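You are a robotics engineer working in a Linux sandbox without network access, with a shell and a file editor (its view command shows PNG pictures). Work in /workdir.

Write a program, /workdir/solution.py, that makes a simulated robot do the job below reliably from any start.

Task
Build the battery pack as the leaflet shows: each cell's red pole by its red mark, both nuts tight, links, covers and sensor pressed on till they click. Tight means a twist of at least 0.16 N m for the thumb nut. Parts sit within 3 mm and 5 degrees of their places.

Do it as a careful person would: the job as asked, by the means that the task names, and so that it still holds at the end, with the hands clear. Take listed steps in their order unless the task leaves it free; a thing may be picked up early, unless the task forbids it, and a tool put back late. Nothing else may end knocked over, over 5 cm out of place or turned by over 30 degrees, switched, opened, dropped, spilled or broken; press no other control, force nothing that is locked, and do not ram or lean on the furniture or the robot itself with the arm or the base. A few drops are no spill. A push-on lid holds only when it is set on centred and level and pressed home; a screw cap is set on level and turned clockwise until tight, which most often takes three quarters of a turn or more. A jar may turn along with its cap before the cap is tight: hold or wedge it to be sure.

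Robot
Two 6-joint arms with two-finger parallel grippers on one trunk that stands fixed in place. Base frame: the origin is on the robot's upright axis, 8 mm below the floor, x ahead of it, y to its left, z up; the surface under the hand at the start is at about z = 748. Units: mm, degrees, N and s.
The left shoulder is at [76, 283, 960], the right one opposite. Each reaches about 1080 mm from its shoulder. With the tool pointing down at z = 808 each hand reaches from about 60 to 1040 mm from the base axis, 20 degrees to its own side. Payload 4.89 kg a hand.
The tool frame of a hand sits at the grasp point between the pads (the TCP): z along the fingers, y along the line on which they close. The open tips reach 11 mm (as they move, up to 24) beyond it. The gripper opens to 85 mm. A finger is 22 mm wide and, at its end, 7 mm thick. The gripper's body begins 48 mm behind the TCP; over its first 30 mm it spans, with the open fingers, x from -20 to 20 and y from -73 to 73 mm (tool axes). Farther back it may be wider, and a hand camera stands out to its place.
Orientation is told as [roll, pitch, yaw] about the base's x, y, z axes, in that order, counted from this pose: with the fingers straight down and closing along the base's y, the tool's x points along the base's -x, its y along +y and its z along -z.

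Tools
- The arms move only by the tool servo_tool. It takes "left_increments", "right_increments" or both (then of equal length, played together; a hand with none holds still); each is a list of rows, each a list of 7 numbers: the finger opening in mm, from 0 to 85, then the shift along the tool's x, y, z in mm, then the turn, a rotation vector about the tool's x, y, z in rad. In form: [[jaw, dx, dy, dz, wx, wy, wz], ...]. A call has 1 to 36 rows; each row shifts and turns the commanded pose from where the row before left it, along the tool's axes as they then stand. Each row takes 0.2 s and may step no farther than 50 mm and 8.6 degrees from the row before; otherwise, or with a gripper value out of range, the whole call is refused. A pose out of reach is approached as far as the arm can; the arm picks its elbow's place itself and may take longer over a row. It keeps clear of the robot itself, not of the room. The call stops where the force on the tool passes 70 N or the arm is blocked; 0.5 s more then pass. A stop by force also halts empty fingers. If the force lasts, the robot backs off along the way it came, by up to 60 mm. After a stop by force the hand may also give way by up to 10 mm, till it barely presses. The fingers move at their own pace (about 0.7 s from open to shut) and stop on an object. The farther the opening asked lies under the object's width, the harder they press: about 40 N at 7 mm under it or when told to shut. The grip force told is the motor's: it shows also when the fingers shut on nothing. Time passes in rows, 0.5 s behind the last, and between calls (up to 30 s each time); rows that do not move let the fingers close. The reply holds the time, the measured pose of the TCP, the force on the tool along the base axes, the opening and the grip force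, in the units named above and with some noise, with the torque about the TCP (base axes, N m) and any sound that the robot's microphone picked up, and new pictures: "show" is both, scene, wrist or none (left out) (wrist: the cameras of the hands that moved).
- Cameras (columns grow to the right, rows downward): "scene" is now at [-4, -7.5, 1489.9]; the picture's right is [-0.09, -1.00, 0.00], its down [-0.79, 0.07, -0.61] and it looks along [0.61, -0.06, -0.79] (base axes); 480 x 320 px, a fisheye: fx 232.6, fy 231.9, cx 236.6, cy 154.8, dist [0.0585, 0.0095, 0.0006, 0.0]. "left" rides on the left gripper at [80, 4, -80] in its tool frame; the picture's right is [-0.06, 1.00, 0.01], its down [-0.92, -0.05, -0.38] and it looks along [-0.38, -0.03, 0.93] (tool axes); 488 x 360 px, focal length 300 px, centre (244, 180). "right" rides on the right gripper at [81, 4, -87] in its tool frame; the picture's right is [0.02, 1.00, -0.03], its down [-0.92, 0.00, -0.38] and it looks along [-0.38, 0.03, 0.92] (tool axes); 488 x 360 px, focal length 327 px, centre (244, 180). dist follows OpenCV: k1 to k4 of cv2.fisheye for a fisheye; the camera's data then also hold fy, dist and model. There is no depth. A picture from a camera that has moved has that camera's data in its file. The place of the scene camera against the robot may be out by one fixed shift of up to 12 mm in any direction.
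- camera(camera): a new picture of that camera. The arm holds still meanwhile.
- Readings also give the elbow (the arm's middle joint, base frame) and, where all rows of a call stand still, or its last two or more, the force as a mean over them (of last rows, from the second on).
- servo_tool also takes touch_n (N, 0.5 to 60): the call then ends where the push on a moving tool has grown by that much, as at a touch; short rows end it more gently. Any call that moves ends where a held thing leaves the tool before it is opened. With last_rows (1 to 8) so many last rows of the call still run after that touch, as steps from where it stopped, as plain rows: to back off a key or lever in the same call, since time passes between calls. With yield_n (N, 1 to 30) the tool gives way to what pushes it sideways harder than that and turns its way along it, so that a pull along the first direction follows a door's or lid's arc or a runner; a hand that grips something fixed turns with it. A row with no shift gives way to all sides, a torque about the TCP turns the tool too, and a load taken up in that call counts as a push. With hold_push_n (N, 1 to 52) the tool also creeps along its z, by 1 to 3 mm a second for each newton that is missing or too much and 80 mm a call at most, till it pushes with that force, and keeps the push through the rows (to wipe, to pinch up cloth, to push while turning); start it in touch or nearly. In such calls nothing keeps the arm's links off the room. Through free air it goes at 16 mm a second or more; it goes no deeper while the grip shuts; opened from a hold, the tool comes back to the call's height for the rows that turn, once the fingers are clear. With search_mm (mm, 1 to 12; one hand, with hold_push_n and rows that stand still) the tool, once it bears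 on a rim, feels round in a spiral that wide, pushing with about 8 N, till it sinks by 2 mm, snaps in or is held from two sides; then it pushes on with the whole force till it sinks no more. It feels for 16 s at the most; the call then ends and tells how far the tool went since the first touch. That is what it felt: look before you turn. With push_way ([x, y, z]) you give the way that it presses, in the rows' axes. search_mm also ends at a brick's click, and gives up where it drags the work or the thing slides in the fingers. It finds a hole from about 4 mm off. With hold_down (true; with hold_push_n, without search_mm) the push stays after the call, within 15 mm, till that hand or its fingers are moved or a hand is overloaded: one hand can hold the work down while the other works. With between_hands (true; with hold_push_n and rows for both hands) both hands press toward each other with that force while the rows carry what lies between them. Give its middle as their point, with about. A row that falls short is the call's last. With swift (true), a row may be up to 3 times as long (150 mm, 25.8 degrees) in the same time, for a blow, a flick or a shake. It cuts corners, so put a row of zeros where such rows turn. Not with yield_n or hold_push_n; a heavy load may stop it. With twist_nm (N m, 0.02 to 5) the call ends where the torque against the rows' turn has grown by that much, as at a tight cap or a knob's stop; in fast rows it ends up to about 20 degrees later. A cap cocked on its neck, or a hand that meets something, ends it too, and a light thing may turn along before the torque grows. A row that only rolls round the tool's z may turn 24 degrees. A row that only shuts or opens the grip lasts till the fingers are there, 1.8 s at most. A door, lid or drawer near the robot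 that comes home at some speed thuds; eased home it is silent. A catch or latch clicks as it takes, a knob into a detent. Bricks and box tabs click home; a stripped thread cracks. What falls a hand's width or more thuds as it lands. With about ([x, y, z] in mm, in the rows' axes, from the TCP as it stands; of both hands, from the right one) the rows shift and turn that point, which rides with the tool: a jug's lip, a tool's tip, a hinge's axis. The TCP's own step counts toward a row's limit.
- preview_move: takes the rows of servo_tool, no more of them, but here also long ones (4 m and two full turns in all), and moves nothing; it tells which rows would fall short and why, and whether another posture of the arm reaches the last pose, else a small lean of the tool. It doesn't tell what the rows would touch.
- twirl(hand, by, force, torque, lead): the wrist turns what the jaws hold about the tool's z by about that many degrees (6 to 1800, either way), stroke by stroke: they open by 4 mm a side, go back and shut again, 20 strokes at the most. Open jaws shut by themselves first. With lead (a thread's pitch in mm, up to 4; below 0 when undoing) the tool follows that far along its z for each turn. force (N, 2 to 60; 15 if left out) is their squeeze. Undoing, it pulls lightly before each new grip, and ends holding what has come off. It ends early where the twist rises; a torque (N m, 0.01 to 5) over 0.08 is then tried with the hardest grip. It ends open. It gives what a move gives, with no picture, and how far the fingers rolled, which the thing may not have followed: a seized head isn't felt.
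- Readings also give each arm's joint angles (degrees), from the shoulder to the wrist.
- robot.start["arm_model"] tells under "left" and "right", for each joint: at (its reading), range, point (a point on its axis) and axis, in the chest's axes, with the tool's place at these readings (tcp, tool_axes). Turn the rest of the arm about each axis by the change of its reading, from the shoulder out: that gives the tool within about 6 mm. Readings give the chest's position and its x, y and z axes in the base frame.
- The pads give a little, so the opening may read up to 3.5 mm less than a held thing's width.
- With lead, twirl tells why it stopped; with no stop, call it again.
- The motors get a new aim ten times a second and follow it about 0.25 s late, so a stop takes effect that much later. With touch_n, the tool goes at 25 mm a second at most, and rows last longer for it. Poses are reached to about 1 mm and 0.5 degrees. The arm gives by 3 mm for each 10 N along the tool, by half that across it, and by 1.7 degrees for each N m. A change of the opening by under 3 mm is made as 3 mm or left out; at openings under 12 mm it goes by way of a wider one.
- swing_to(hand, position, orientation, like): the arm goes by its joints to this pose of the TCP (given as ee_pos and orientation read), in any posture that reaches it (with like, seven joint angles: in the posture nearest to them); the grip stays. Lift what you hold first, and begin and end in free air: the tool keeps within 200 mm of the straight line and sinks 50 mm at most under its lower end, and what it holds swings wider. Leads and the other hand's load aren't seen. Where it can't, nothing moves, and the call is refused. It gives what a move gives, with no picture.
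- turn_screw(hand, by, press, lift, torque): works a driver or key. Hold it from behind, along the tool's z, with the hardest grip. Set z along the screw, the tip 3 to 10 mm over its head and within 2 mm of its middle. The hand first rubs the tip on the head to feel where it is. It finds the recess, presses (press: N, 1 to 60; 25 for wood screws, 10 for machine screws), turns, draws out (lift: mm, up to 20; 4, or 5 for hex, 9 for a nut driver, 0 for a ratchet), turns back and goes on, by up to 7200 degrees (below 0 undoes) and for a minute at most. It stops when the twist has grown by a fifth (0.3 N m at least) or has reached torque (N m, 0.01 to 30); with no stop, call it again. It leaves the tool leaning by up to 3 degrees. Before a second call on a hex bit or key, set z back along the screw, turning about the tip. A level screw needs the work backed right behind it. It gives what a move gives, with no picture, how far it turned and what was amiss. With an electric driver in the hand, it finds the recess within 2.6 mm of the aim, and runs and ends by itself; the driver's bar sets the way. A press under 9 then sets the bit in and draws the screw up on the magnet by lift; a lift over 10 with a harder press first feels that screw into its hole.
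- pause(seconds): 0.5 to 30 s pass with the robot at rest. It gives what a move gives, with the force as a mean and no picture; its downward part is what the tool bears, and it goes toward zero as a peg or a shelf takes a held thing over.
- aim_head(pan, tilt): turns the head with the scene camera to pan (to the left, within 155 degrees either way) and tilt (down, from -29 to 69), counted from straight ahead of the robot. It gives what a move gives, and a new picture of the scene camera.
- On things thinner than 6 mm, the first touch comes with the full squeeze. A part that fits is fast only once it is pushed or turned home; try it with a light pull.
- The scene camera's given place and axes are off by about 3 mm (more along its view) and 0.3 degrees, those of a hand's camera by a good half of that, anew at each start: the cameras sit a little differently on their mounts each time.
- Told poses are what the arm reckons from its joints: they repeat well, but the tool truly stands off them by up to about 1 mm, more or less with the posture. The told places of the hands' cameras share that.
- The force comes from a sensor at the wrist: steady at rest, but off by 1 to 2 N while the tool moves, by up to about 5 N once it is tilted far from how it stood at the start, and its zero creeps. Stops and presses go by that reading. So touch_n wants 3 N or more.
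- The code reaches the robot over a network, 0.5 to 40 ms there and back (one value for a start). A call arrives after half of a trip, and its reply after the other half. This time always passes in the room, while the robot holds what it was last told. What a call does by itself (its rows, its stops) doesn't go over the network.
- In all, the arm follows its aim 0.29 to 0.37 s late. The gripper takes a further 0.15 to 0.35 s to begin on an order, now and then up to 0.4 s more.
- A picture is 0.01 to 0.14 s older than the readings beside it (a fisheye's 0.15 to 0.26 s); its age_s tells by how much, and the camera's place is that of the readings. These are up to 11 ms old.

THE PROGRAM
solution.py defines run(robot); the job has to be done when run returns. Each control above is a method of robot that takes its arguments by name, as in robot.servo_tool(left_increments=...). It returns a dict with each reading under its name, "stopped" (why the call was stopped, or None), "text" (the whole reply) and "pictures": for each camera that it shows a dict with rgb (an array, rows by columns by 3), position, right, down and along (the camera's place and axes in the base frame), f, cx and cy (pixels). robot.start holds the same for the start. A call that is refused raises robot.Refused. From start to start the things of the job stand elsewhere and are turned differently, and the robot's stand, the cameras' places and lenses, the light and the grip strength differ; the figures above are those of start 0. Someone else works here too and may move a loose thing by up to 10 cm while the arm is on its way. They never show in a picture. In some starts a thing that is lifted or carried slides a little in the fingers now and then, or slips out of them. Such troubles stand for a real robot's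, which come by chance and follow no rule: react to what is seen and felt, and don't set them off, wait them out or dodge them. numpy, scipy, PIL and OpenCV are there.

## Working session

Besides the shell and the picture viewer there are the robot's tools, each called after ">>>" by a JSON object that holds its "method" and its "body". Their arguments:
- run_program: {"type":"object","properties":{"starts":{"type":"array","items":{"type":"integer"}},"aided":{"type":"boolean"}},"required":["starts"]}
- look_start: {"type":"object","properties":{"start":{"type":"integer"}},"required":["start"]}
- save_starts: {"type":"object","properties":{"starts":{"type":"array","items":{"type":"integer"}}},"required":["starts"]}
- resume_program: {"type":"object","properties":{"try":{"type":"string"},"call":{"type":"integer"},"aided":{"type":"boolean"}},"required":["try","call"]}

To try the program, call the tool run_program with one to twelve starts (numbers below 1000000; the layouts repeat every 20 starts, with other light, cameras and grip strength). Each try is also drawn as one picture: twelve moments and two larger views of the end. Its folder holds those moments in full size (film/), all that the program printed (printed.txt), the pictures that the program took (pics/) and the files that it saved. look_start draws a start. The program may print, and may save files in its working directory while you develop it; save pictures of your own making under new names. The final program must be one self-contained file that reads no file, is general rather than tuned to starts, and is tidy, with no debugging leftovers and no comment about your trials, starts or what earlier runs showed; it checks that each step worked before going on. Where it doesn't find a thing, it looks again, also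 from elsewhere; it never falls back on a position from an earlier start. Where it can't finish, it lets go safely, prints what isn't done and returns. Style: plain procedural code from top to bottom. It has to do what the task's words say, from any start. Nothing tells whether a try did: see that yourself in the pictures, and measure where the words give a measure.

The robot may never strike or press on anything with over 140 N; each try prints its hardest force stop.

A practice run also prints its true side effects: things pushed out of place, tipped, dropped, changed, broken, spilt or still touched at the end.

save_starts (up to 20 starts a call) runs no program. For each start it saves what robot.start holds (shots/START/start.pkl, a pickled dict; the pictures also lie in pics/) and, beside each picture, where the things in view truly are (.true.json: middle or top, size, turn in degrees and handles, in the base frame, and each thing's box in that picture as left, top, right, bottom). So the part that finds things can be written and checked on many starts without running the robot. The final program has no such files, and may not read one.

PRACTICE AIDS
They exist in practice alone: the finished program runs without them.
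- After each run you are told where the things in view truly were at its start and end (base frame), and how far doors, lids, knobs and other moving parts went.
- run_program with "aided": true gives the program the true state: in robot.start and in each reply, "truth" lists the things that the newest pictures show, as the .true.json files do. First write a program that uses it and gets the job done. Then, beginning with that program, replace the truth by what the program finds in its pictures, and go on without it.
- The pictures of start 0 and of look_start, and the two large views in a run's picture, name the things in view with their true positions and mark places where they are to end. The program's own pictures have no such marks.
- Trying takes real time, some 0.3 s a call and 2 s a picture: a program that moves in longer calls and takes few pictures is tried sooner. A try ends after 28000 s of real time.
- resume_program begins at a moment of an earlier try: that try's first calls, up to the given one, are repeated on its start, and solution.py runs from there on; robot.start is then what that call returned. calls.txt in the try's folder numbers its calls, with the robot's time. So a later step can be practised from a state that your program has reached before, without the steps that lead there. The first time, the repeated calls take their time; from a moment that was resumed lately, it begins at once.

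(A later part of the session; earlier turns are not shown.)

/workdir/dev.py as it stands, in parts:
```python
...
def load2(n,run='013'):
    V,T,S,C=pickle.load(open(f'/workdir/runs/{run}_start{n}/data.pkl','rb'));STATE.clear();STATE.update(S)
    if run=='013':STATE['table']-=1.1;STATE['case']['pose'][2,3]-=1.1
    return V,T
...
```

```bash
cd /workdir && cat src/55_room.py src/60_travel.py src/65_survey.py
```

```text
# ---------------------------------------------------------------- what is in the way


def edge_agreement(views, greys, grid):
    """How well the edges in the views coincide when they are laid onto a level grid."""
    total, power, seen = 0j, 0.0, 0.0
    for view, grey in zip(views, greys):
        image, shown = from_above(view, grey, grid)
        shown = cv2.erode(shown.astype(np.float32), np.ones((7, 7)))
        image = cv2.GaussianBlur(image, (0, 0), 0.8)
        slope = (cv2.Sobel(image, -1, 1, 0) + 1j * cv2.Sobel(image, -1, 0, 1)) / 8
        slope *= shown / (np.abs(slope) + 0.03)
        total, power, seen = total + slope, power + np.abs(slope) ** 2, seen + shown
    common = cv2.blur(np.abs(total) ** 2 - power, (7, 7))
    return common / cv2.blur((seen + 1) * (power + 0.015 * seen) + 0.1, (7, 7))


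def tall_things(views):
    """Points above the table at which the views agree better than anywhere else along their rays."""
    grids = [level_grid(*WORK_AREA, 3, STATE["table"] + height) for height in range(0, 330, 7)]
    greys = [cv2.GaussianBlur(np.log(balanced(view).min(2) + 0.15), (0, 0), 0.7) for view in views]
    agreement = np.array([edge_agreement(views, greys, grid) for grid in grids], np.float32)
    likely = agreement > 0.3
    points, scores = np.concatenate([grid[where] for grid, where in zip(grids, likely)]), agreement[likely]
    wins, bare, seen = 0.0, 0.0, 0.0
    for view, grey in zip(views, greys):
        size = view["rgb"].shape[1::-1]
        best = np.max([cv2.warpPerspective(layer, level_homography(view, grid), size)
                       for layer, grid in zip(agreement, grids)], 0)
        pixels = project(view, points)[:, ::-1].T
        shown = ndimage.map_coordinates(open_sight(view), pixels, order=0)
        wins, seen = wins + shown * (scores > ndimage.map_coordinates(best, pixels, order=1) - 0.03), seen + shown
        plain = (colour_map(view, "table") > 0.5) & (cv2.morphologyEx(grey, cv2.MORPH_GRADIENT, np.ones((5, 5))) < 0.1)
        bare = bare + shown * ndimage.map_coordinates(plain, pixels, order=0)
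    points = points[(wins > 0.6 * seen) & (wins > 3) & (bare < 0.15 * seen) & (points[:, 2] > STATE["table"] + 30)]
    return points[cKDTree(points).query_ball_point(points, 20, return_length=True) > 40]


def low_things(views):
    """Points on whatever covers a patch of the table."""
    grid = level_grid(*WORK_AREA, 2.5, STATE["table"] + 3)
    share, seen = colour_share("table", views, grid)
    return grid[ndimage.binary_opening((share < 0.25) & (seen > 1), np.ones((2, 2)))] + 5 * UP


def distance_to(part, points):
    """How far the points are from the box round a part."""
    box, local = corners_of(part["kind"]), apply(inverse(part["pose"]), points)
    return np.linalg.norm(local - np.clip(local, box.min(0), box.max(0)), axis=-1)


def chart_room(tall, low):
    """Keeps what else stands on the table, apart from the parts."""
    for part in STATE["parts"]:
        tall, low = tall[distance_to(part, tall) > 35], low[distance_to(part, low) > 6]
    columns = [tall[tall[:, 2] - drop > STATE["table"] + 25] - drop * UP for drop in range(0, 320, 12)]
    STATE["tall"] = cKDTree(np.unique(np.round(np.vstack(columns) / 12), axis=0) * 12)
    STATE["low"] = cKDTree(low)


def hand_balls(hand, opening):
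    """Balls that cover the hand, as rows of x, y, z in the tool's frame and radius; the pads' ends come first."""
    half, tip = opening / 2, tip_reach(opening)
    balls = [(x, side * (half + 3.5), tip - 3.5, 3.5) for side in (-1, 1) for x in (-8, -3, 3, 8)]
    for side in (-1, 1):
        balls += [(x, side * (half + 6.3), tip - back, 6.3) for x in (-5, 5) for back in (13, 21, 30, 39)]
        balls += [(0, side * (half + 15), tip - back, 17) for back in (58, 76)]
    balls += [(0, y, z, 25) for y in (-50, -25, 0, 25, 50) for z in (-72, -98)]
    balls += [(0, 0, z, 48) for z in (-130, -165, -200)] + [(-43, 0, -101, 29), (52, 0, -115, 25)]
    return np.array(balls + [(*(STATE[hand]["mount"][:3, 3] + (3, 0, -15)), 32)])


def arm_balls(hand, pose):
    elbow, wrist, knuckle, head = posture(hand, pose)["joints"]
    middles = np.vstack([np.linspace(elbow, wrist, 7), np.linspace(wrist, knuckle, 3)[1:], np.linspace(knuckle, head, 3)[1:]])
    return np.c_[middles, np.full(len(middles), 68.0)]


def part_balls(kind):
    """Balls that fill the box round a part."""
    low, high = corners_of(kind).min(0), corners_of(kind).max(0)
    radius = min(np.min(high - low) / 2, 7)
    middles = lattice(*[np.linspace(a + radius, b - radius, int((b - a - 2 * radius) / 12 + 1.99)) for a, b in zip(low, high)])
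    return np.c_[middles, np.full(len(middles), radius)]


def free_distance(points, without=()):
    """How far each point is from everything on the table."""
    distances = [STATE["tall"].query(points, distance_upper_bound=150)[0] - 12,
                 STATE["low"].query(points, distance_upper_bound=120)[0]]
    distances += [distance_to_blocks(part, points) for part in all_but(*without)]
    return np.min(distances, 0)


def distance_to_blocks(part, points):
    local = apply(inverse(part["pose"]), points)
    return np.min([np.linalg.norm(local - np.clip(local, low, high), axis=-1)
                   for low, high in np.array(SHAPES[part["kind"]]["blocks"]) * STATE["scale"]], 0)


def parked(hand):
    """Where a hand waits while the other one works."""
    base = STATE[hand]["arm"]["base"]
    return shift(base[0] + 320, 0.75 * base[1] + 0.4 * STATE["middle"], STATE["table"] + 420) @ DOWNWARD


def clearance(hand, poses, opening, without=()):
    """For each tool pose, how far hand, arm and load stay from things, table, the sides and the other arm."""
    balls, load = hand_balls(hand, opening), STATE[hand]["load"]
    if load and not any(load is part for part in without):
        carried = part_balls(load["kind"])
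        balls = np.vstack([balls, np.c_[apply(STATE[hand]["hold"], carried[:, :3]), carried[:, 3]]])
        without = [load, *without]
    balls = np.array([np.vstack([np.c_[apply(pose, balls[:, :3]), balls[:, 3]], arm_balls(hand, pose)]) for pose in poses])
    middles = balls[..., :3]
    above = middles[..., 2] - STATE["table"]
    above[:, :8] = 999
    other = HANDS[hand == "left"]
    rival = np.vstack([arm_balls(other, parked(other))[:, :3], apply(parked(other), [(0, 0, -20), (30, 0, -110)])])
    distances = [free_distance(middles, without), above, STATE["side_room"] - np.abs(middles[..., 1] - STATE["middle"]),
                 cKDTree(rival).query(middles)[0] - 100]
    return np.min(np.min(distances, 0) - balls[..., 3], 1)


# ---------------------------------------------------------------- moving about and looking

IMPOSSIBLE = 1000.0


def strain(hand, poses, opening, without=(), wanted=15.0):
    """What speaks against each pose: a joint near its limit, or too little room."""
    slack = np.array([posture(hand, pose)["slack"] for pose in poses])
    costs = np.maximum(0, 25 - slack) + IMPOSSIBLE * (slack < 2)
    if np.any(slack >= 2):
        room = clearance(hand, np.array(poses)[slack >= 2], opening, without)
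        costs[slack >= 2] += 60 * np.maximum(0, 1 - room / wanted) ** 2 + IMPOSSIBLE * (room < wanted / 3 - 2.5)
    return costs


def within_reach(hand, pose):
    """The pose, shifted toward or away from the shoulder as far as the arm needs."""
    if posture(hand, pose)["slack"] >= 2:
        return pose
    outward, roll = unit((pose[:3, 3] - STATE[hand]["arm"]["base"])[:2]), posture(hand, pose)["roll"]
    for step in sorted(range(-300, 301, 10), key=abs):
        moved = with_roll(hand, shift(*outward * step) @ pose, roll)
        if posture(hand, moved)["slack"] >= 2:
            return moved
    return pose


def route(hand, start, goal, level, pace):
    """Up to a level, across, and down."""
    first, last = (within_reach(hand, raised(pose, max(0, level - pose[2, 3]))) for pose in (start, goal))
    path = [start]
    for one, other in ((start, first), (first, last), (last, goal)):
        for pose in sweep(hand, one, other, pace):
            path += straight(path[-1], within_reach(hand, pose), pace + 1)
        path.append(path[-1])
    return path[1:] + straight(path[-1], goal, pace)


def travel(hand, goal, show=None):
    """Brings a hand to a pose by the lowest way that is free."""
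    side = STATE[hand]
    start, opening = side["aim"], max(side["opening"], side["jaw"])
    options = []
    for level in [0, *np.arange(max(start[2, 3], goal[2, 3]), STATE["table"] + 460, 30)]:
        path = np.array([start] + route(hand, start, goal, level, 20))
        room = clearance(hand, path, opening)
        ends = [room[end] - 2 + 0.1 * np.linalg.norm(path[:, :3, 3] - path[end, :3, 3], axis=1) for end in (0, -1)]
        options.append((np.max(np.minimum(np.minimum(*ends), 18) - room), level))
        if options[-1][0] <= 0:
            break
    path = route(hand, start, goal, min(options)[1], 25 if side["load"] else 40)
    reply = play({hand: path + [goal]}, show=show)
    if reply["stopped"] or apart(side["pose"], goal)[0] > 5:
        raise Trouble(f"the {hand} hand did not get where it was sent: {reply['stopped']}")


def eye_poses(hand, eye, target):
    """The tool poses that put the hand's camera at a place, looking at a point, and what speaks against each."""
    way = unit(np.subtract(target, eye))
    camera = shift(*eye) @ spin(*unit(np.cross(-UP, way)) * angle_between(-UP, way)) @ DOWNWARD
    poses = [camera @ spin(z=roll) @ spin(x=-4) @ inverse(STATE[hand]["mount"]) for roll in range(0, 360, 15)]
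    now = posture(hand, STATE[hand]["aim"])["roll"]
    effort = [0.5 * angle_between(pose[:3, 2], -UP) + 0.05 * abs(posture(hand, pose)["roll"] - now) for pose in poses]
    return poses, strain(hand, poses, 85, wanted=30) + effort


def look_from(hand, eyes, target):
    """Takes a picture of a point from the first of the places that the camera can get to, if there is one."""
    for eye in eyes:
        poses, costs = eye_poses(hand, eye, target)
        if costs.min() < IMPOSSIBLE:
            STATE[hand]["jaw"] = 85
            travel(hand, poses[np.argmin(costs)], show="wrist")
            return [STATE[hand]["view"]]
    return []


def look_round(hand, target, distance, ways):
    """Pictures of a point from several ways, each given as a heading and an angle from the upright."""
    views = []
    for azimuth, slant in ways:
        eyes = [target + apply(spin(z=azimuth + aside) @ spin(y=slant * steeper), UP) * distance * farther
                for steeper in (1, 0.7) for farther in (1, 1.25, 1.6) for aside in (0, 25, -25)]
        views += look_from(hand, eyes, target)
    return views


def park(hand):
    """Takes a hand up and out of the other's way."""
    STATE[hand]["jaw"] = 85
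    travel(hand, parked(hand))


def take_turn(hand):
    """Parks the hand that worked last when the other one is to work."""
    if STATE["working"] not in (hand, None):
        park(STATE["working"])
    STATE["working"] = hand


# ---------------------------------------------------------------- getting to know the workplace

STATIONS = [((330, 250, 750), (680, 0)), ((300, 70, 720), (620, 420)), ((420, 160, 770), (800, 250)),
            ((440, 300, 690), (520, 480)), ((500, 45, 730), (450, 250)), ((560, 220, 680), (800, 450)),
            ((620, 110, 650), (850, 50)), ((660, 270, 590), (560, 330)), ((730, 50, 560), (700, 420)),
            ((790, 180, 490), (850, 220))]


def begin(robot):
    nothing = cKDTree(np.zeros((0, 3)))
    STATE.update(robot=robot, table=745.0, scale=1.0, middle=0.0, side_room=530.0,
                 parts=[], tall=nothing, low=nothing, working=None)
    for hand in HANDS:
        STATE[hand] = {"arm": arm_dimensions(robot.start, hand), "jaw": 85, "mount_error": np.eye(4), "load": None}
    note(robot.start)
    for hand in HANDS:
        side = STATE[hand]
        side["aim"], side["mount"] = side["pose"], inverse(side["pose"]) @ side["view"]["told"]
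    play({hand: straight(STATE[hand]["aim"], raised(STATE[hand]["aim"], STATE["table"] + 420 - STATE[hand]["aim"][2, 3]))
          for hand in HANDS})
    for hand in HANDS:
        park(hand)


def survey(offset=0):
    """Pictures of the whole table from high up, each from another place."""
    views = []
    for hand, sign in zip(HANDS, (1, -1)):
        take_turn(hand)
        for eye, target in STATIONS:
            views += look_from(hand, [np.multiply(eye, (1, sign, 1)) + (-offset - back, 0, STATE["table"]) for back in (0, 40, 80)],
                               (target[0], sign * target[1] + STATE["middle"], STATE["table"] + 100))
        STATE[hand]["table_colour"] = table_colour([view for view in views if view["hand"] == hand])
    return views


def fit_camera_seat(hand, views, doubt, reaches):
    """Finds how the camera truly sits on its hand from pictures of the case."""
    case = STATE["case"]
    case["pose"], on_edge = fit_edges("case", case["pose"], [view for view in views if view["hand"] == hand], doubt,
                                      STATE["parts"][1:], reaches=reaches, scale_doubt=0.01, mount_doubt=2.0)
    STATE["table"] = case["pose"][2, 3]
    return on_edge


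def take_stock():
    """Finds the case, the parts and whatever else stands on the table."""
    views = survey()
    pose, on_edge = find_case(views)
    STATE["case"] = {"kind": "case", "pose": pose}
    STATE.update(parts=[STATE["case"]], middle=pose[1, 3], side_room=680.0)
    for hand in HANDS:
        fit_camera_seat(hand, views, (2, 2, 2, 0, 0, 1), (3, 2))
    tall, low = tall_things(views), low_things(views)
    for kind, count in KIT.items():
        STATE["parts"] += new_parts(kind, views, *WORK_AREA)[:count]
        chart_room(tall, low)
    return views


def calibrate(hand):
    take_turn(hand)
    middle, yaw = apply(STATE["case"]["pose"], (0, 0, 50)), heading(STATE["case"]["pose"][:, 0])
    ways = [(yaw + turn, slant) for turn, slant in ((-90, 25), (-90, 50), (0, 25), (90, 25), (90, 50), (180, 25))]
    views = look_round(hand, middle, 220, sorted(ways, key=lambda way: way[0] % 360))
    fit_camera_seat(hand, views, (3, 3, 3, 0, 0, 1), (7, 4, 2.5, 2))
```

```bash
cd /workdir && cat src/70_plan.py; cat dev.py; cat dev_run1.py
```

```text
# ---------------------------------------------------------------- choosing how to grip

ROUND = ("nut", "sensor", "red cover", "black cover")
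GRIP_FLOOR = {"barrier": 44, "cell": 49, "frame": 0.9, "nut": 4, "link": 4, "sensor": 17.5, "red cover": 6, "black cover": 6}


def stands_upright(part):
    return part["pose"][2, 2] > 0.8


def resting_frame(part):
    """A frame under the part's middle with z along its most upright way, and the part's size along the frame's axes."""
    kind, axes = part["kind"], part["pose"][:3, :3]
    size = np.ptp(np.array(SHAPES[kind]["blocks"][0], float), axis=0) * STATE["scale"]
    if kind in ROUND and abs(axes[2, 2]) < 0.8:
        across = unit(np.cross(axes[:, 2], UP))
        axes = np.c_[across, np.cross(axes[:, 2], across), axes[:, 2]]
    up = int(np.argmax(np.abs(axes[2])))
    along = 0 if up == 2 else 2
    x, z = axes[:, along], axes[:, up] * np.sign(axes[2, up])
    frame = shift(*(centre_of(part) - z * size[up] / 2))
    frame[:3, :3] = np.c_[x, np.cross(z, x), z]
    return frame, size[[along, 3 - up - along, up]]


def grips_at(frame, lean, width, along, floor):
    """The two tool poses that lean toward the frame's x, with the pads' lowest corner at a given place."""
    pose = frame @ shift(along, 0, floor) @ spin(y=lean) @ shift(-11, 0, tip_reach(width))
    return [{"pose": pose @ spin(z=flip) @ DOWNWARD, "width": width, "lean": lean} for flip in (0, 180)]


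def plain_grips(part, leans, any_way=False):
    """Grips from above that close the way the part is fitted, or any way that the jaws span."""
    frame, size = resting_frame(part)
    floor = GRIP_FLOOR[part["kind"]] * STATE["scale"] if stands_upright(part) else max(1.0, size[2] - 22)
    if part["kind"] in ROUND and abs(part["pose"][2, 2]) > 0.8:
        yaws = range(0, 360, 15)
    else:
        yaws = (0, 90, 180, 270) if any_way else (90, 270) if part["kind"] == "barrier" else (0, 180)
    grips = []
    for yaw in yaws:
        for lean in leans if yaw < 180 else leans[1:]:
            slope, high, width = np.tan(np.radians(lean + 0.01)), (size[2] - floor) / 2, size[int(yaw % 180 == 0)]
            along = (min(high / slope, 22 * np.hypot(1, slope) - high * slope) - high * slope) / 2
            grips += grips_at(frame @ spin(z=yaw), lean, width, along, floor) * int(width < 70)
    return grips


def righting_grips(part):
    """Slanted grips on a lying part that leave the fingers clear of the table after a quarter turn."""
    frame, size = resting_frame(part)
    if part["pose"][2, 2] < -0.8:
        turns = [(yaw, size[[1, 0, 2]]) for yaw in (range(0, 360, 30) if part["kind"] in ROUND else (90, 270))]
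    else:
        turns = [(0, size)]
    grips = []
    for yaw, (length, width, height) in turns:
        for lean in (34, 39, 45, 51, 56):
            along = max(22 * np.cos(np.radians(lean)) + 1.2 - length / 2, length / 2 - 14)
            for grip in grips_at(frame @ spin(z=yaw), lean, width, along, max(1.0, height / 2 - 12)):
                grips.append(dict(grip, frame=frame @ spin(z=yaw) @ spin(y=90)))
    return grips


def rated(part, grips):
    """The grips for each hand with what speaks against them, the best first."""
    options = []
    for hand in HANDS:
        beyond = (STATE["middle"] - centre_of(part)[1]) * np.sign(STATE[hand]["arm"]["base"][1])
        bother = 6 * (hand != STATE["working"]) + 0.06 * max(0, beyond)
        for width in {grip["width"] for grip in grips}:
            same = [grip for grip in grips if grip["width"] == width]
            poses = np.array([grip["pose"] for grip in same])
            gaps = (16, 8)
            costs = np.array([strain(hand, poses, width + gap, [part], 7) + (16 - gap) for gap in gaps])
            above = strain(hand, poses @ shift(z=-45), width + gaps[0], [part], 10)
            options += [dict(grip, hand=hand, opening=width + gaps[cost.argmin()], cost=cost.min() + more + bother)
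                        for grip, cost, more in zip(same, costs.T, above)]
    return sorted(options, key=lambda grip: grip["cost"])


def with_goal(part, grip, goals, extra=0.0):
    """The grip with the best of these poses to bring the part to."""
    poses = np.array(goals) @ inverse(part["pose"]) @ grip["pose"]
    costs = strain(grip["hand"], poses, grip["width"] + 5, [part], 3) + extra
    costs += strain(grip["hand"], raised(poses, 60), grip["width"], [part], 10)
    costs += [0.02 * abs(posture(grip["hand"], pose)["roll"]) for pose in poses]
    return dict(grip, goal=goals[costs.argmin()], cost=grip["cost"] + costs.min())


def plan_fitting(part, seat):
    """The best grip with which a standing part can go straight into its seat."""
    kind, plans = part["kind"], []
    for grip in rated(part, plain_grips(part, (0,)))[:12]:
        turns = (0, 180) if kind in ("barrier", "link") else (0,)
        if kind in ROUND:
            squared = -heading((inverse(part["pose"]) @ grip["pose"])[:, 0])
            turns = squared + np.arange(0, 360, 30 if kind == "nut" else 180)
        plans.append(with_goal(part, grip, [seat @ spin(z=turn) for turn in turns]))
    return min(plans, key=lambda plan: plan["cost"])


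def free_spots(part, count):
    """Open places on the table, well within reach and near the part and the case, with what speaks against each."""
    points = level_grid((400, STATE["middle"] - 480), (820, STATE["middle"] + 480), 20, STATE["table"] + 15).reshape(-1, 3)
    points = points[[cv2.pointPolygonTest(STATE["bench"], tuple(point[:2]), True) > -10 for point in points]]
    room = free_distance(points, [part]) - np.ptp(corners_of(part["kind"]), axis=0)[:2].max() / 2
    costs = 0.5 * np.maximum(0, 80 - room) + IMPOSSIBLE * (room < 20)
    costs += 0.02 * sum(np.linalg.norm(points - centre_of(thing), axis=1) for thing in (part, STATE["case"]))
    spots = []
    for index in np.argsort(costs):
        if len(spots) < count and all(np.linalg.norm(points[index] - spot) > 70 for spot, _ in spots):
            spots.append((points[index], costs[index]))
    return spots


def table_goals(part, frame, spots, step):
    """Poses of the part on these spots with the frame's z upright, and what speaks against each."""
    rest = on_table(part["kind"], inverse(frame) @ part["pose"])
    goals = [turned_copies([rest], middle_of(part["kind"]), spot, step) for spot, _ in spots]
    return np.concatenate(goals), np.repeat([cost for _, cost in spots], 360 // step)


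def plan_righting(part):
    """The best way to stand a lying part up on the table, or the sensor in its holder."""
    spots, plans = free_spots(part, 6), []
    holder = [known for known in STATE["parts"] if known["kind"] == "holder" and part["kind"] == "sensor"]
    for grip in rated(part, righting_grips(part))[:8]:
        if holder and part["pose"][2, 2] > -0.8:
            goals, costs = [holder[0]["pose"] @ shift(z=11.4 * STATE["scale"]) @ spin(z=yaw) for yaw in range(0, 360, 15)], 0
            grip["base"] = holder[0]
        else:
            goals, costs = table_goals(part, grip["frame"], spots, 30)
        poses = np.array(goals) @ inverse(part["pose"]) @ grip["pose"]
        costs = costs + strain(grip["hand"], poses, grip["width"] + 10, [part, *holder], 12)
        costs += strain(grip["hand"], poses @ shift(z=-50), grip["width"] + 10, [part], 12)
        costs += [0.03 * apart(pose, grip["pose"])[1] for pose in poses]
        plans.append(dict(grip, goal=goals[costs.argmin()], cost=grip["cost"] + costs.min()))
    return min(plans, key=lambda plan: plan["cost"])


def plan_shifting(part):
    """The best way to move a part, as it lies, to where it is easy to get at."""
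    goals, costs = table_goals(part, resting_frame(part)[0], free_spots(part, 3), 45)
    real = part["pose"]
    for index, goal in enumerate(goals):
        part["pose"] = goal
        costs[index] += rated(part, plain_grips(part, (0,)) if stands_upright(part) else righting_grips(part))[0]["cost"]
    part["pose"] = real
    grips = rated(part, plain_grips(part, (0, 10, 20, 30), any_way=True))
    grips = sorted((dict(grip, cost=grip["cost"] + grip["lean"]) for grip in grips), key=lambda grip: grip["cost"])
    return min((with_goal(part, grip, goals, costs) for grip in grips[:8]), key=lambda plan: plan["cost"])


import glob,pickle,sys,time,warnings
for _f in sorted(glob.glob('/workdir/src/*.py')): exec(compile(open(_f).read(),_f,'exec'))
np.set_printoptions(precision=2,suppress=True,linewidth=200)
def load(n):
    V,T,S=pickle.load(open(glob.glob(f'/workdir/runs/01[12]_start{n}/survey.pkl')[0],'rb'))
    STATE.clear()
    for h in HANDS:
        STATE[h]={'arm':arm_dimensions(S,h),'jaw':85,'mount_error':np.eye(4)}
        STATE[h]['table_colour']=table_colour([v for v in V if v['hand']==h])
    STATE['table']=float(np.median([t['foot_top_z'][0] for t in T if t['name']!='heat barrier']))
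    STATE['scale']=1.
    return V,T,S
def save(ims,cols=1,name='v/a.jpg',sc=1,labels=None):
    o=[]
    for k,i in enumerate(ims):
        if i.dtype!=np.uint8:i=np.clip(np.nan_to_num(i.astype(float))*170,0,255).astype(np.uint8)
        if i.ndim==2:i=np.dstack([i]*3)
        i=np.ascontiguousarray(i[:,:,::-1])
        if sc!=1:i=cv2.resize(i,None,fx=sc,fy=sc,interpolation=cv2.INTER_CUBIC if sc>1 else cv2.INTER_AREA)
        if labels is not None:cv2.putText(i,str(labels[k]),(3,14),0,.45,(0,255,255),1)
        o.append(i)
    H=max(i.shape[0] for i in o);W=max(i.shape[1] for i in o)
    o=[np.pad(i,((0,H-i.shape[0]+1),(0,W-i.shape[1]+1),(0,0))) for i in o]
    while len(o)%cols: o.append(np.zeros_like(o[0]))
    cv2.imwrite(name,np.vstack([np.hstack(o[i:i+cols]) for i in range(0,len(o),cols)]),[cv2.IMWRITE_JPEG_QUALITY,92])
NAME={'cell':'prismatic cell','barrier':'heat barrier','frame':'top frame','nut':'thumb nut','link':'cell link','sensor':'temperature sensor','red cover':'pole cover','black cover':'pole cover'}
def loadc(n):
    import os
    V,T,S=load(n);f=f'/workdir/v/cal{n}.pkl'
    if not os.path.exists(f):
        z=STATE['table'];p,q=find_case(V);p[2,3]=z;M={}
        for h in HANDS:
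            p,q=fit_edges('case',p,[v for v in V if v['hand']==h],(4,4,.1,0,0,1),reaches=(3,2),mount_doubt=2,scale_doubt=.01);M[h]=STATE[h]['mount_error']
        pickle.dump((p,M,STATE['scale']),open(f,'wb'))
    p,M,STATE['scale']=pickle.load(open(f,'rb'))
    for h in HANDS:STATE[h]['mount_error']=M[h]
    STATE['case']={'kind':'case','pose':p};STATE['parts']=[STATE['case']]
    return V,T,S
def load2(n,run='013'):
    V,T,S,C=pickle.load(open(f'/workdir/runs/{run}_start{n}/data.pkl','rb'));STATE.clear();STATE.update(S)
    if run=='013':STATE['table']-=1.1;STATE['case']['pose'][2,3]-=1.1
    return V,T
def crop(v,c,r=28,n=150,gain=1,part=None):
    u=project(v,c);d=np.linalg.norm(camera_pose(v)[:3,3]-c);k=n/2/(r*v['f']/d)
    M=np.array([[k,0,n/2-k*u[0]],[0,k,n/2-k*u[1]]]);im=cv2.warpAffine(v['rgb'],M,(n,n),flags=cv2.INTER_CUBIC);im=np.clip(im*float(gain),0,255).astype(np.uint8)
    if part:
        P=outline_points(part['kind'],part['pose'],v,[])[0]
        for q in project(v,apply(part['pose'],P))@M[:,:2].T+M[:,2]:
            if 0<=q[0]<n-1 and 0<=q[1]<n-1:im[int(round(q[1])),int(round(q[0]))]=(0,255,255)
    return im
def roommap(T=()):
    b=np.zeros((317,567,3),np.uint8)
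    for key in('low','tall'):
        p=STATE[key].data;p=p[np.argsort(p[:,2])];ij=((p[:,:2]-WORK_AREA[0])/3).round().astype(int)
        col=cv2.applyColorMap(((p[:,2:]-STATE['table'])/340*255).astype(np.uint8),cv2.COLORMAP_JET)[:,0,::-1]
        for q,c in zip(ij,col):cv2.circle(b,(int(q[1]),int(q[0])),2*(key=='tall'),c.tolist() if key=='tall' else (90,90,90),-1)
    for p in STATE['parts']:cv2.polylines(b,[cv2.convexHull(((apply(p['pose'],corners_of(p['kind']))[:,:2]-WORK_AREA[0])/3)[:,::-1].astype(np.int32))],True,(255,0,255))
    for t in T:
        if t['size'][2]>120:cv2.polylines(b,[((cv2.boxPoints((t['centre'][:2],t['size'][:2],t['yaw']))-WORK_AREA[0])/3)[:,::-1].astype(np.int32)],True,(255,255,255))
    return b[::-1,::-1]
import pickle
def bare(v): return {k:v[k] for k in('hand','rgb','told','f','centre','tool','opening')}
def run(robot):
    np.set_printoptions(precision=2,suppress=True)
    T={}
    global note
    note0=note
    def note(r):
        for t in r.get('truth',[]):
            if not any(u['name']==t['name'] and np.linalg.norm(np.subtract(u['centre'],t['centre']))<8 for u in T.values()): T[len(T)]=t
        return note0(r)
    begin(robot);V=[];C={}
    try:
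        V+=[dict(bare(v),tag='survey') for v in take_stock()]
        print('table',STATE['table'],len(STATE['parts']))
        for h in HANDS[::-1]:
            V+=[dict(bare(v),tag='case') for v in calibrate(h)];c=STATE['case']['pose'];s=STATE['scale'];C[h]=c
            P=[c@shift(x*76*s,y*20,DECK*s+24+5)@spin(z=a)@DOWNWARD for x in(-1,1) for y in(-1,1) for a in(0,180)]
            g=P[np.argmin(strain(h,P,0,wanted=3)+strain(h,[raised(p,40) for p in P],0))];STATE[h]['jaw']=0;travel(h,raised(g,20));play({h:[g]*2})
            r=play({h:straight(g,raised(g,-10),.5)},touch_n=4);z=STATE[h]['pose'][2,3]-23.7-DECK*s
            print(h,c[:3,3],round(s,4),'touch',round(z,2),STATE[h]['force'],STATE[h]['mount_error'][:3,3],turn_of(STATE[h]['mount_error']))
            play({h:[raised(g,20)]})
            for i,p in enumerate(STATE['parts']):
                c=centre_of(p)
                if p['kind']=='case' or (c[1]>STATE['middle'])!=(h=='left') or (p['kind'] in('cell','nut') and STATE['parts'][i-1]['kind']==p['kind']):continue
                a=heading(p['pose'][:,2]) if abs(p['pose'][2,2])<.5 else heading(p['pose'][:,0])
                W=[(a,45),(a+90,25),(a+180,45)] if p['kind'] in('link','red cover','black cover','sensor','nut') else [(a+45,25),(a+135,25)]
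                V+=[dict(bare(v),tag=p['kind'],part=i) for v in look_round(h,c,170,sorted(W,key=lambda w:w[0]%360))]
    finally:
        S={k:v for k,v in STATE.items() if k!='robot'}
        for h in HANDS:S[h]={k:v for k,v in S[h].items() if k!='view'}
        pickle.dump((V,list(T.values()),S,C),open('data.pkl','wb'))
```

View /workdir/start0/pics/000_scene.png

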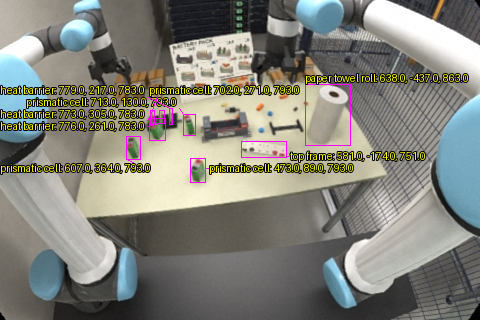

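```bash
cd /workdir && cat t14.py fake.py; ls runs runs/013_start0 runs/013_start0/film; python - <<'E'
from dev import *
V,T=load2(0)
for t in T: print({k:v for k,v in t.items() if k not in('box',)})
E
```

```text
import dev
from dev import *
from multiprocessing import Pool
import os
def prep(n):
    V,T=load2(n);f=f'v/st{n}.pkl'
    if not os.path.exists(f):
        old=STATE['parts'];dev.survey=lambda:[v for v in V if v['tag']=='survey'];STATE['tall']=STATE['low']=cKDTree(np.zeros((0,3)));take_stock()
        for p in STATE['parts'][1:]:
            if 'key' in SHAPES[p['kind']] or p['kind']=='holder':continue
            vs=[v for v in V if v['tag']==p['kind'] and np.linalg.norm(centre_of(old[v['part']])-centre_of(p))<15]
            if vs:p['pose']=how_it_lies(p['kind'],centre_of(p),vs,[])[0]
        pickle.dump(STATE,open(f,'wb'))
    STATE.update(pickle.load(open(f,'rb')));STATE['bench']=cv2.convexHull(np.array([centre_of(p)[:2] for p in STATE['parts']],np.float32))
SE={'barrier':(0,0,FLOOR),'cell':(BAYS[0],0,FLOOR),'frame':(0,0,DECK),'nut':(STUD,0,LID),'link':(0,-ROW,LID),'red cover':(BAYS[3],-ROW,LID),'black cover':(BAYS[0],-ROW,LID),'sensor':(0,ROW,LID)}
def job(n):
    cv2.setNumThreads(1);prep(n);o=[];t=time.time()
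    for k in SE:
        for p in [p for p in STATE['parts'] if p['kind']==k]:
            seat=STATE['case']['pose']@shift(*np.array(SE[k])*STATE['scale'])
            a=plan_fitting(p,seat) if stands_upright(p) else plan_righting(p);s=f"{k[:3]} {a['hand'][0]}{a['lean']}:{a['cost']:.0f}"
            if a['cost']>100:b=plan_shifting(p);s+=f"(shift {b['hand'][0]}{b['lean']}:{b['cost']:.0f})"
            STATE['working']=a['hand'];o.append(s);STATE['parts']=all_but(p)
    print(n,round(time.time()-t),' | '.join(o))
Pool(2).map(job,[0,3,8,14,19,6])
from dev import *
class Fake:
    "kinematic stand-in to catch code errors"
    def __init__(s,S):
        s.start=S;s.n=0;s.rows=0
    def servo_tool(s,**k):
        r={'stopped':None,'pictures':{},'text':''};s.n+=1
        for h in HANDS:
            p=STATE[h]['aim'];R=k.get(h+'_increments',[]);s.rows+=len(R)
            for w in R: assert np.linalg.norm(w[1:4])<=50 and np.degrees(np.linalg.norm(w[4:]))<=8.6,w
            r[h+'_ee_pos']=p[:3,3];r[h+'_orientation']=Rotation.from_matrix((p@DOWNWARD)[:3,:3]).as_euler('xyz',degrees=True);r[h+'_grip_width']=STATE[h]['jaw'];r[h+'_ft_force']=[0,0,0]
            if R and k.get('show'):
                c=p@STATE[h]['mount'];r['pictures'][h]=dict(s.start['pictures'][h],position=c[:3,3],right=c[:3,0],down=c[:3,1],along=c[:3,2])
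                q=posture(h,p);print(h,c[:3,3].round(),'tilt',round(angle_between(p[:3,2],-UP)),'roll',round(q['roll']),'slack',round(q['slack']),'wrist',q['joints'][1].round())
        return r
if __name__=='__main__':
    V,T,S=load(0);R=Fake(S);t=time.time();begin(R);survey();print(R.n,R.rows,time.time()-t,STATE['left']['arm'])
runs:
002_start1
003_start0
004_start0
005_start0
007_start0
008_start0
008_start8
009_start3
010_start3
011_start0
011_start1
011_start10
011_start11
011_start2
011_start3
011_start4
011_start5
011_start6
011_start7
011_start8
011_start9
012_start12
012_start13
012_start14
012_start15
012_start16
012_start17
012_start18
012_start19
013_start0
013_start14
013_start19
013_start3
013_start6
013_start8

runs/013_start0:
calls.txt
data.pkl
film
film.png
pics
printed.txt
solution.py

runs/013_start0/film:
00_0s.png
01_24s.png
02_45s.png
03_69s.png
04_88s.png
05_132s.png
06_173s.png
07_211s.png
08_255s.png
09_310s.png
10_375s.png
11_422s.png
{'name': 'prismatic cell', 'centre': [713.0, 130.0, 793.0], 'size': [27.0, 53.0, 90.0], 'yaw': -71.0, 'tilt': 0, 'foot_top_z': [748.0, 838.0]}
{'name': 'prismatic cell', 'centre': [473.0, 89.0, 793.0], 'size': [27.0, 53.0, 90.0], 'yaw': -116.0, 'tilt': 0, 'foot_top_z': [748.0, 838.0]}
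{'name': 'prismatic cell', 'centre': [702.0, 271.0, 793.0], 'size': [27.0, 53.0, 90.0], 'yaw': 66.0, 'tilt': 0, 'foot_top_z': [748.0, 838.0]}
{'name': 'prismatic cell', 'centre': [607.0, 364.0, 793.0], 'size': [27.0, 53.0, 90.0], 'yaw': 93.0, 'tilt': 0, 'foot_top_z': [748.0, 838.0]}
{'name': 'heat barrier', 'centre': [773.0, 305.0, 783.0], 'size': [3.0, 59.0, 63.0], 'yaw': -86.0, 'tilt': 0, 'foot_top_z': [752.0, 815.0]}
{'name': 'heat barrier', 'centre': [776.0, 261.0, 783.0], 'size': [3.0, 59.0, 63.0], 'yaw': -86.0, 'tilt': 0, 'foot_top_z': [752.0, 815.0]}
{'name': 'heat barrier', 'centre': [779.0, 217.0, 783.0], 'size': [3.0, 59.0, 63.0], 'yaw': -86.0, 'tilt': 0, 'foot_top_z': [752.0, 815.0]}
{'name': 'top frame', 'centre': [581.0, -174.0, 751.0], 'size': [182.0, 55.0, 6.0], 'yaw': -105.0, 'tilt': 0, 'foot_top_z': [748.0, 754.0]}
{'name': 'thumb nut', 'centre': [679.0, -181.0, 755.0], 'size': [24.0, 24.0, 15.0], 'yaw': -115.0, 'tilt': 0, 'foot_top_z': [748.0, 763.0]}
{'name': 'thumb nut', 'centre': [782.0, -239.0, 755.0], 'size': [24.0, 24.0, 15.0], 'yaw': 26.0, 'tilt': 0, 'foot_top_z': [748.0, 763.0]}
{'name': 'cell link', 'centre': [771.0, -99.0, 755.0], 'size': [45.0, 14.0, 17.0], 'yaw': -91.0, 'tilt': 90, 'foot_top_z': [748.0, 762.0]}
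{'name': 'cell link', 'centre': [834.0, -200.0, 755.0], 'size': [45.0, 14.0, 17.0], 'yaw': 140.0, 'tilt': 90, 'foot_top_z': [748.0, 762.0]}
{'name': 'cell link', 'centre': [911.0, -336.0, 755.0], 'size': [45.0, 14.0, 17.0], 'yaw': 111.0, 'tilt': 90, 'foot_top_z': [748.0, 762.0]}
{'name': 'pole cover', 'centre': [807.0, -370.0, 756.0], 'size': [16.0, 16.0, 20.0], 'yaw': 135.0, 'tilt': 90, 'foot_top_z': [748.0, 764.0]}
{'name': 'temperature sensor', 'centre': [868.0, -28.0, 754.0], 'size': [12.0, 12.0, 30.0], 'yaw': -58.0, 'tilt': 90, 'foot_top_z': [748.0, 760.0]}
{'name': 'paper towel roll', 'centre': [638.0, -437.0, 863.0], 'size': [112.0, 112.0, 230.0], 'yaw': -131.0, 'tilt': 0, 'foot_top_z': [748.0, 978.0]}
{'name': 'pole cover', 'centre': [848.0, -436.0, 756.0], 'size': [16.0, 16.0, 20.0], 'yaw': 73.0, 'tilt': 90, 'foot_top_z': [748.0, 764.0]}
{'name': 'pack case', 'centre': [689.0, -25.0, 793.0], 'size': [182.0, 67.0, 90.0], 'yaw': -86.0, 'tilt': 0, 'foot_top_z': [748.0, 838.0]}
{'name': 'leaflet', 'centre': [1046.0, 2.0, 878.0], 'size': [410.0, 188.0, 259.0], 'yaw': -77.0, 'tilt': 0, 'foot_top_z': [748.0, 1007.0]}
{'name': 'vent plug carton', 'centre': [1060.0, -331.0, 769.0], 'size': [60.0, 75.0, 42.0], 'yaw': -84.0, 'tilt': 0, 'foot_top_z': [748.0, 790.0]}
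{'name': 'desiccant carton', 'centre': [1067.0, -431.0, 786.0], 'size': [60.0, 75.0, 42.0], 'yaw': -84.0, 'tilt': 90, 'foot_top_z': [748.0, 823.0]}
{'name': 'foam pad carton', 'centre': [1017.0, 327.0, 769.0], 'size': [60.0, 75.0, 42.0], 'yaw': -85.0, 'tilt': 0, 'foot_top_z': [748.0, 790.0]}
{'name': 'sleeve carton', 'centre': [1160.0, -325.0, 783.0], 'size': [80.0, 85.0, 70.0], 'yaw': -87.0, 'tilt': 0, 'foot_top_z': [748.0, 818.0]}
{'name': 'spring carton', 'centre': [1073.0, -531.0, 769.0], 'size': [60.0, 75.0, 42.0], 'yaw': -87.0, 'tilt': 0, 'foot_top_z': [748.0, 790.0]}
{'name': 'foot pad carton', 'centre': [1167.0, -425.0, 783.0], 'size': [80.0, 85.0, 70.0], 'yaw': -85.0, 'tilt': 0, 'foot_top_z': [748.0, 818.0]}
{'name': 'label carton', 'centre': [1011.0, 427.0, 786.0], 'size': [60.0, 75.0, 42.0], 'yaw': -88.0, 'tilt': 90, 'foot_top_z': [748.0, 823.0]}
```

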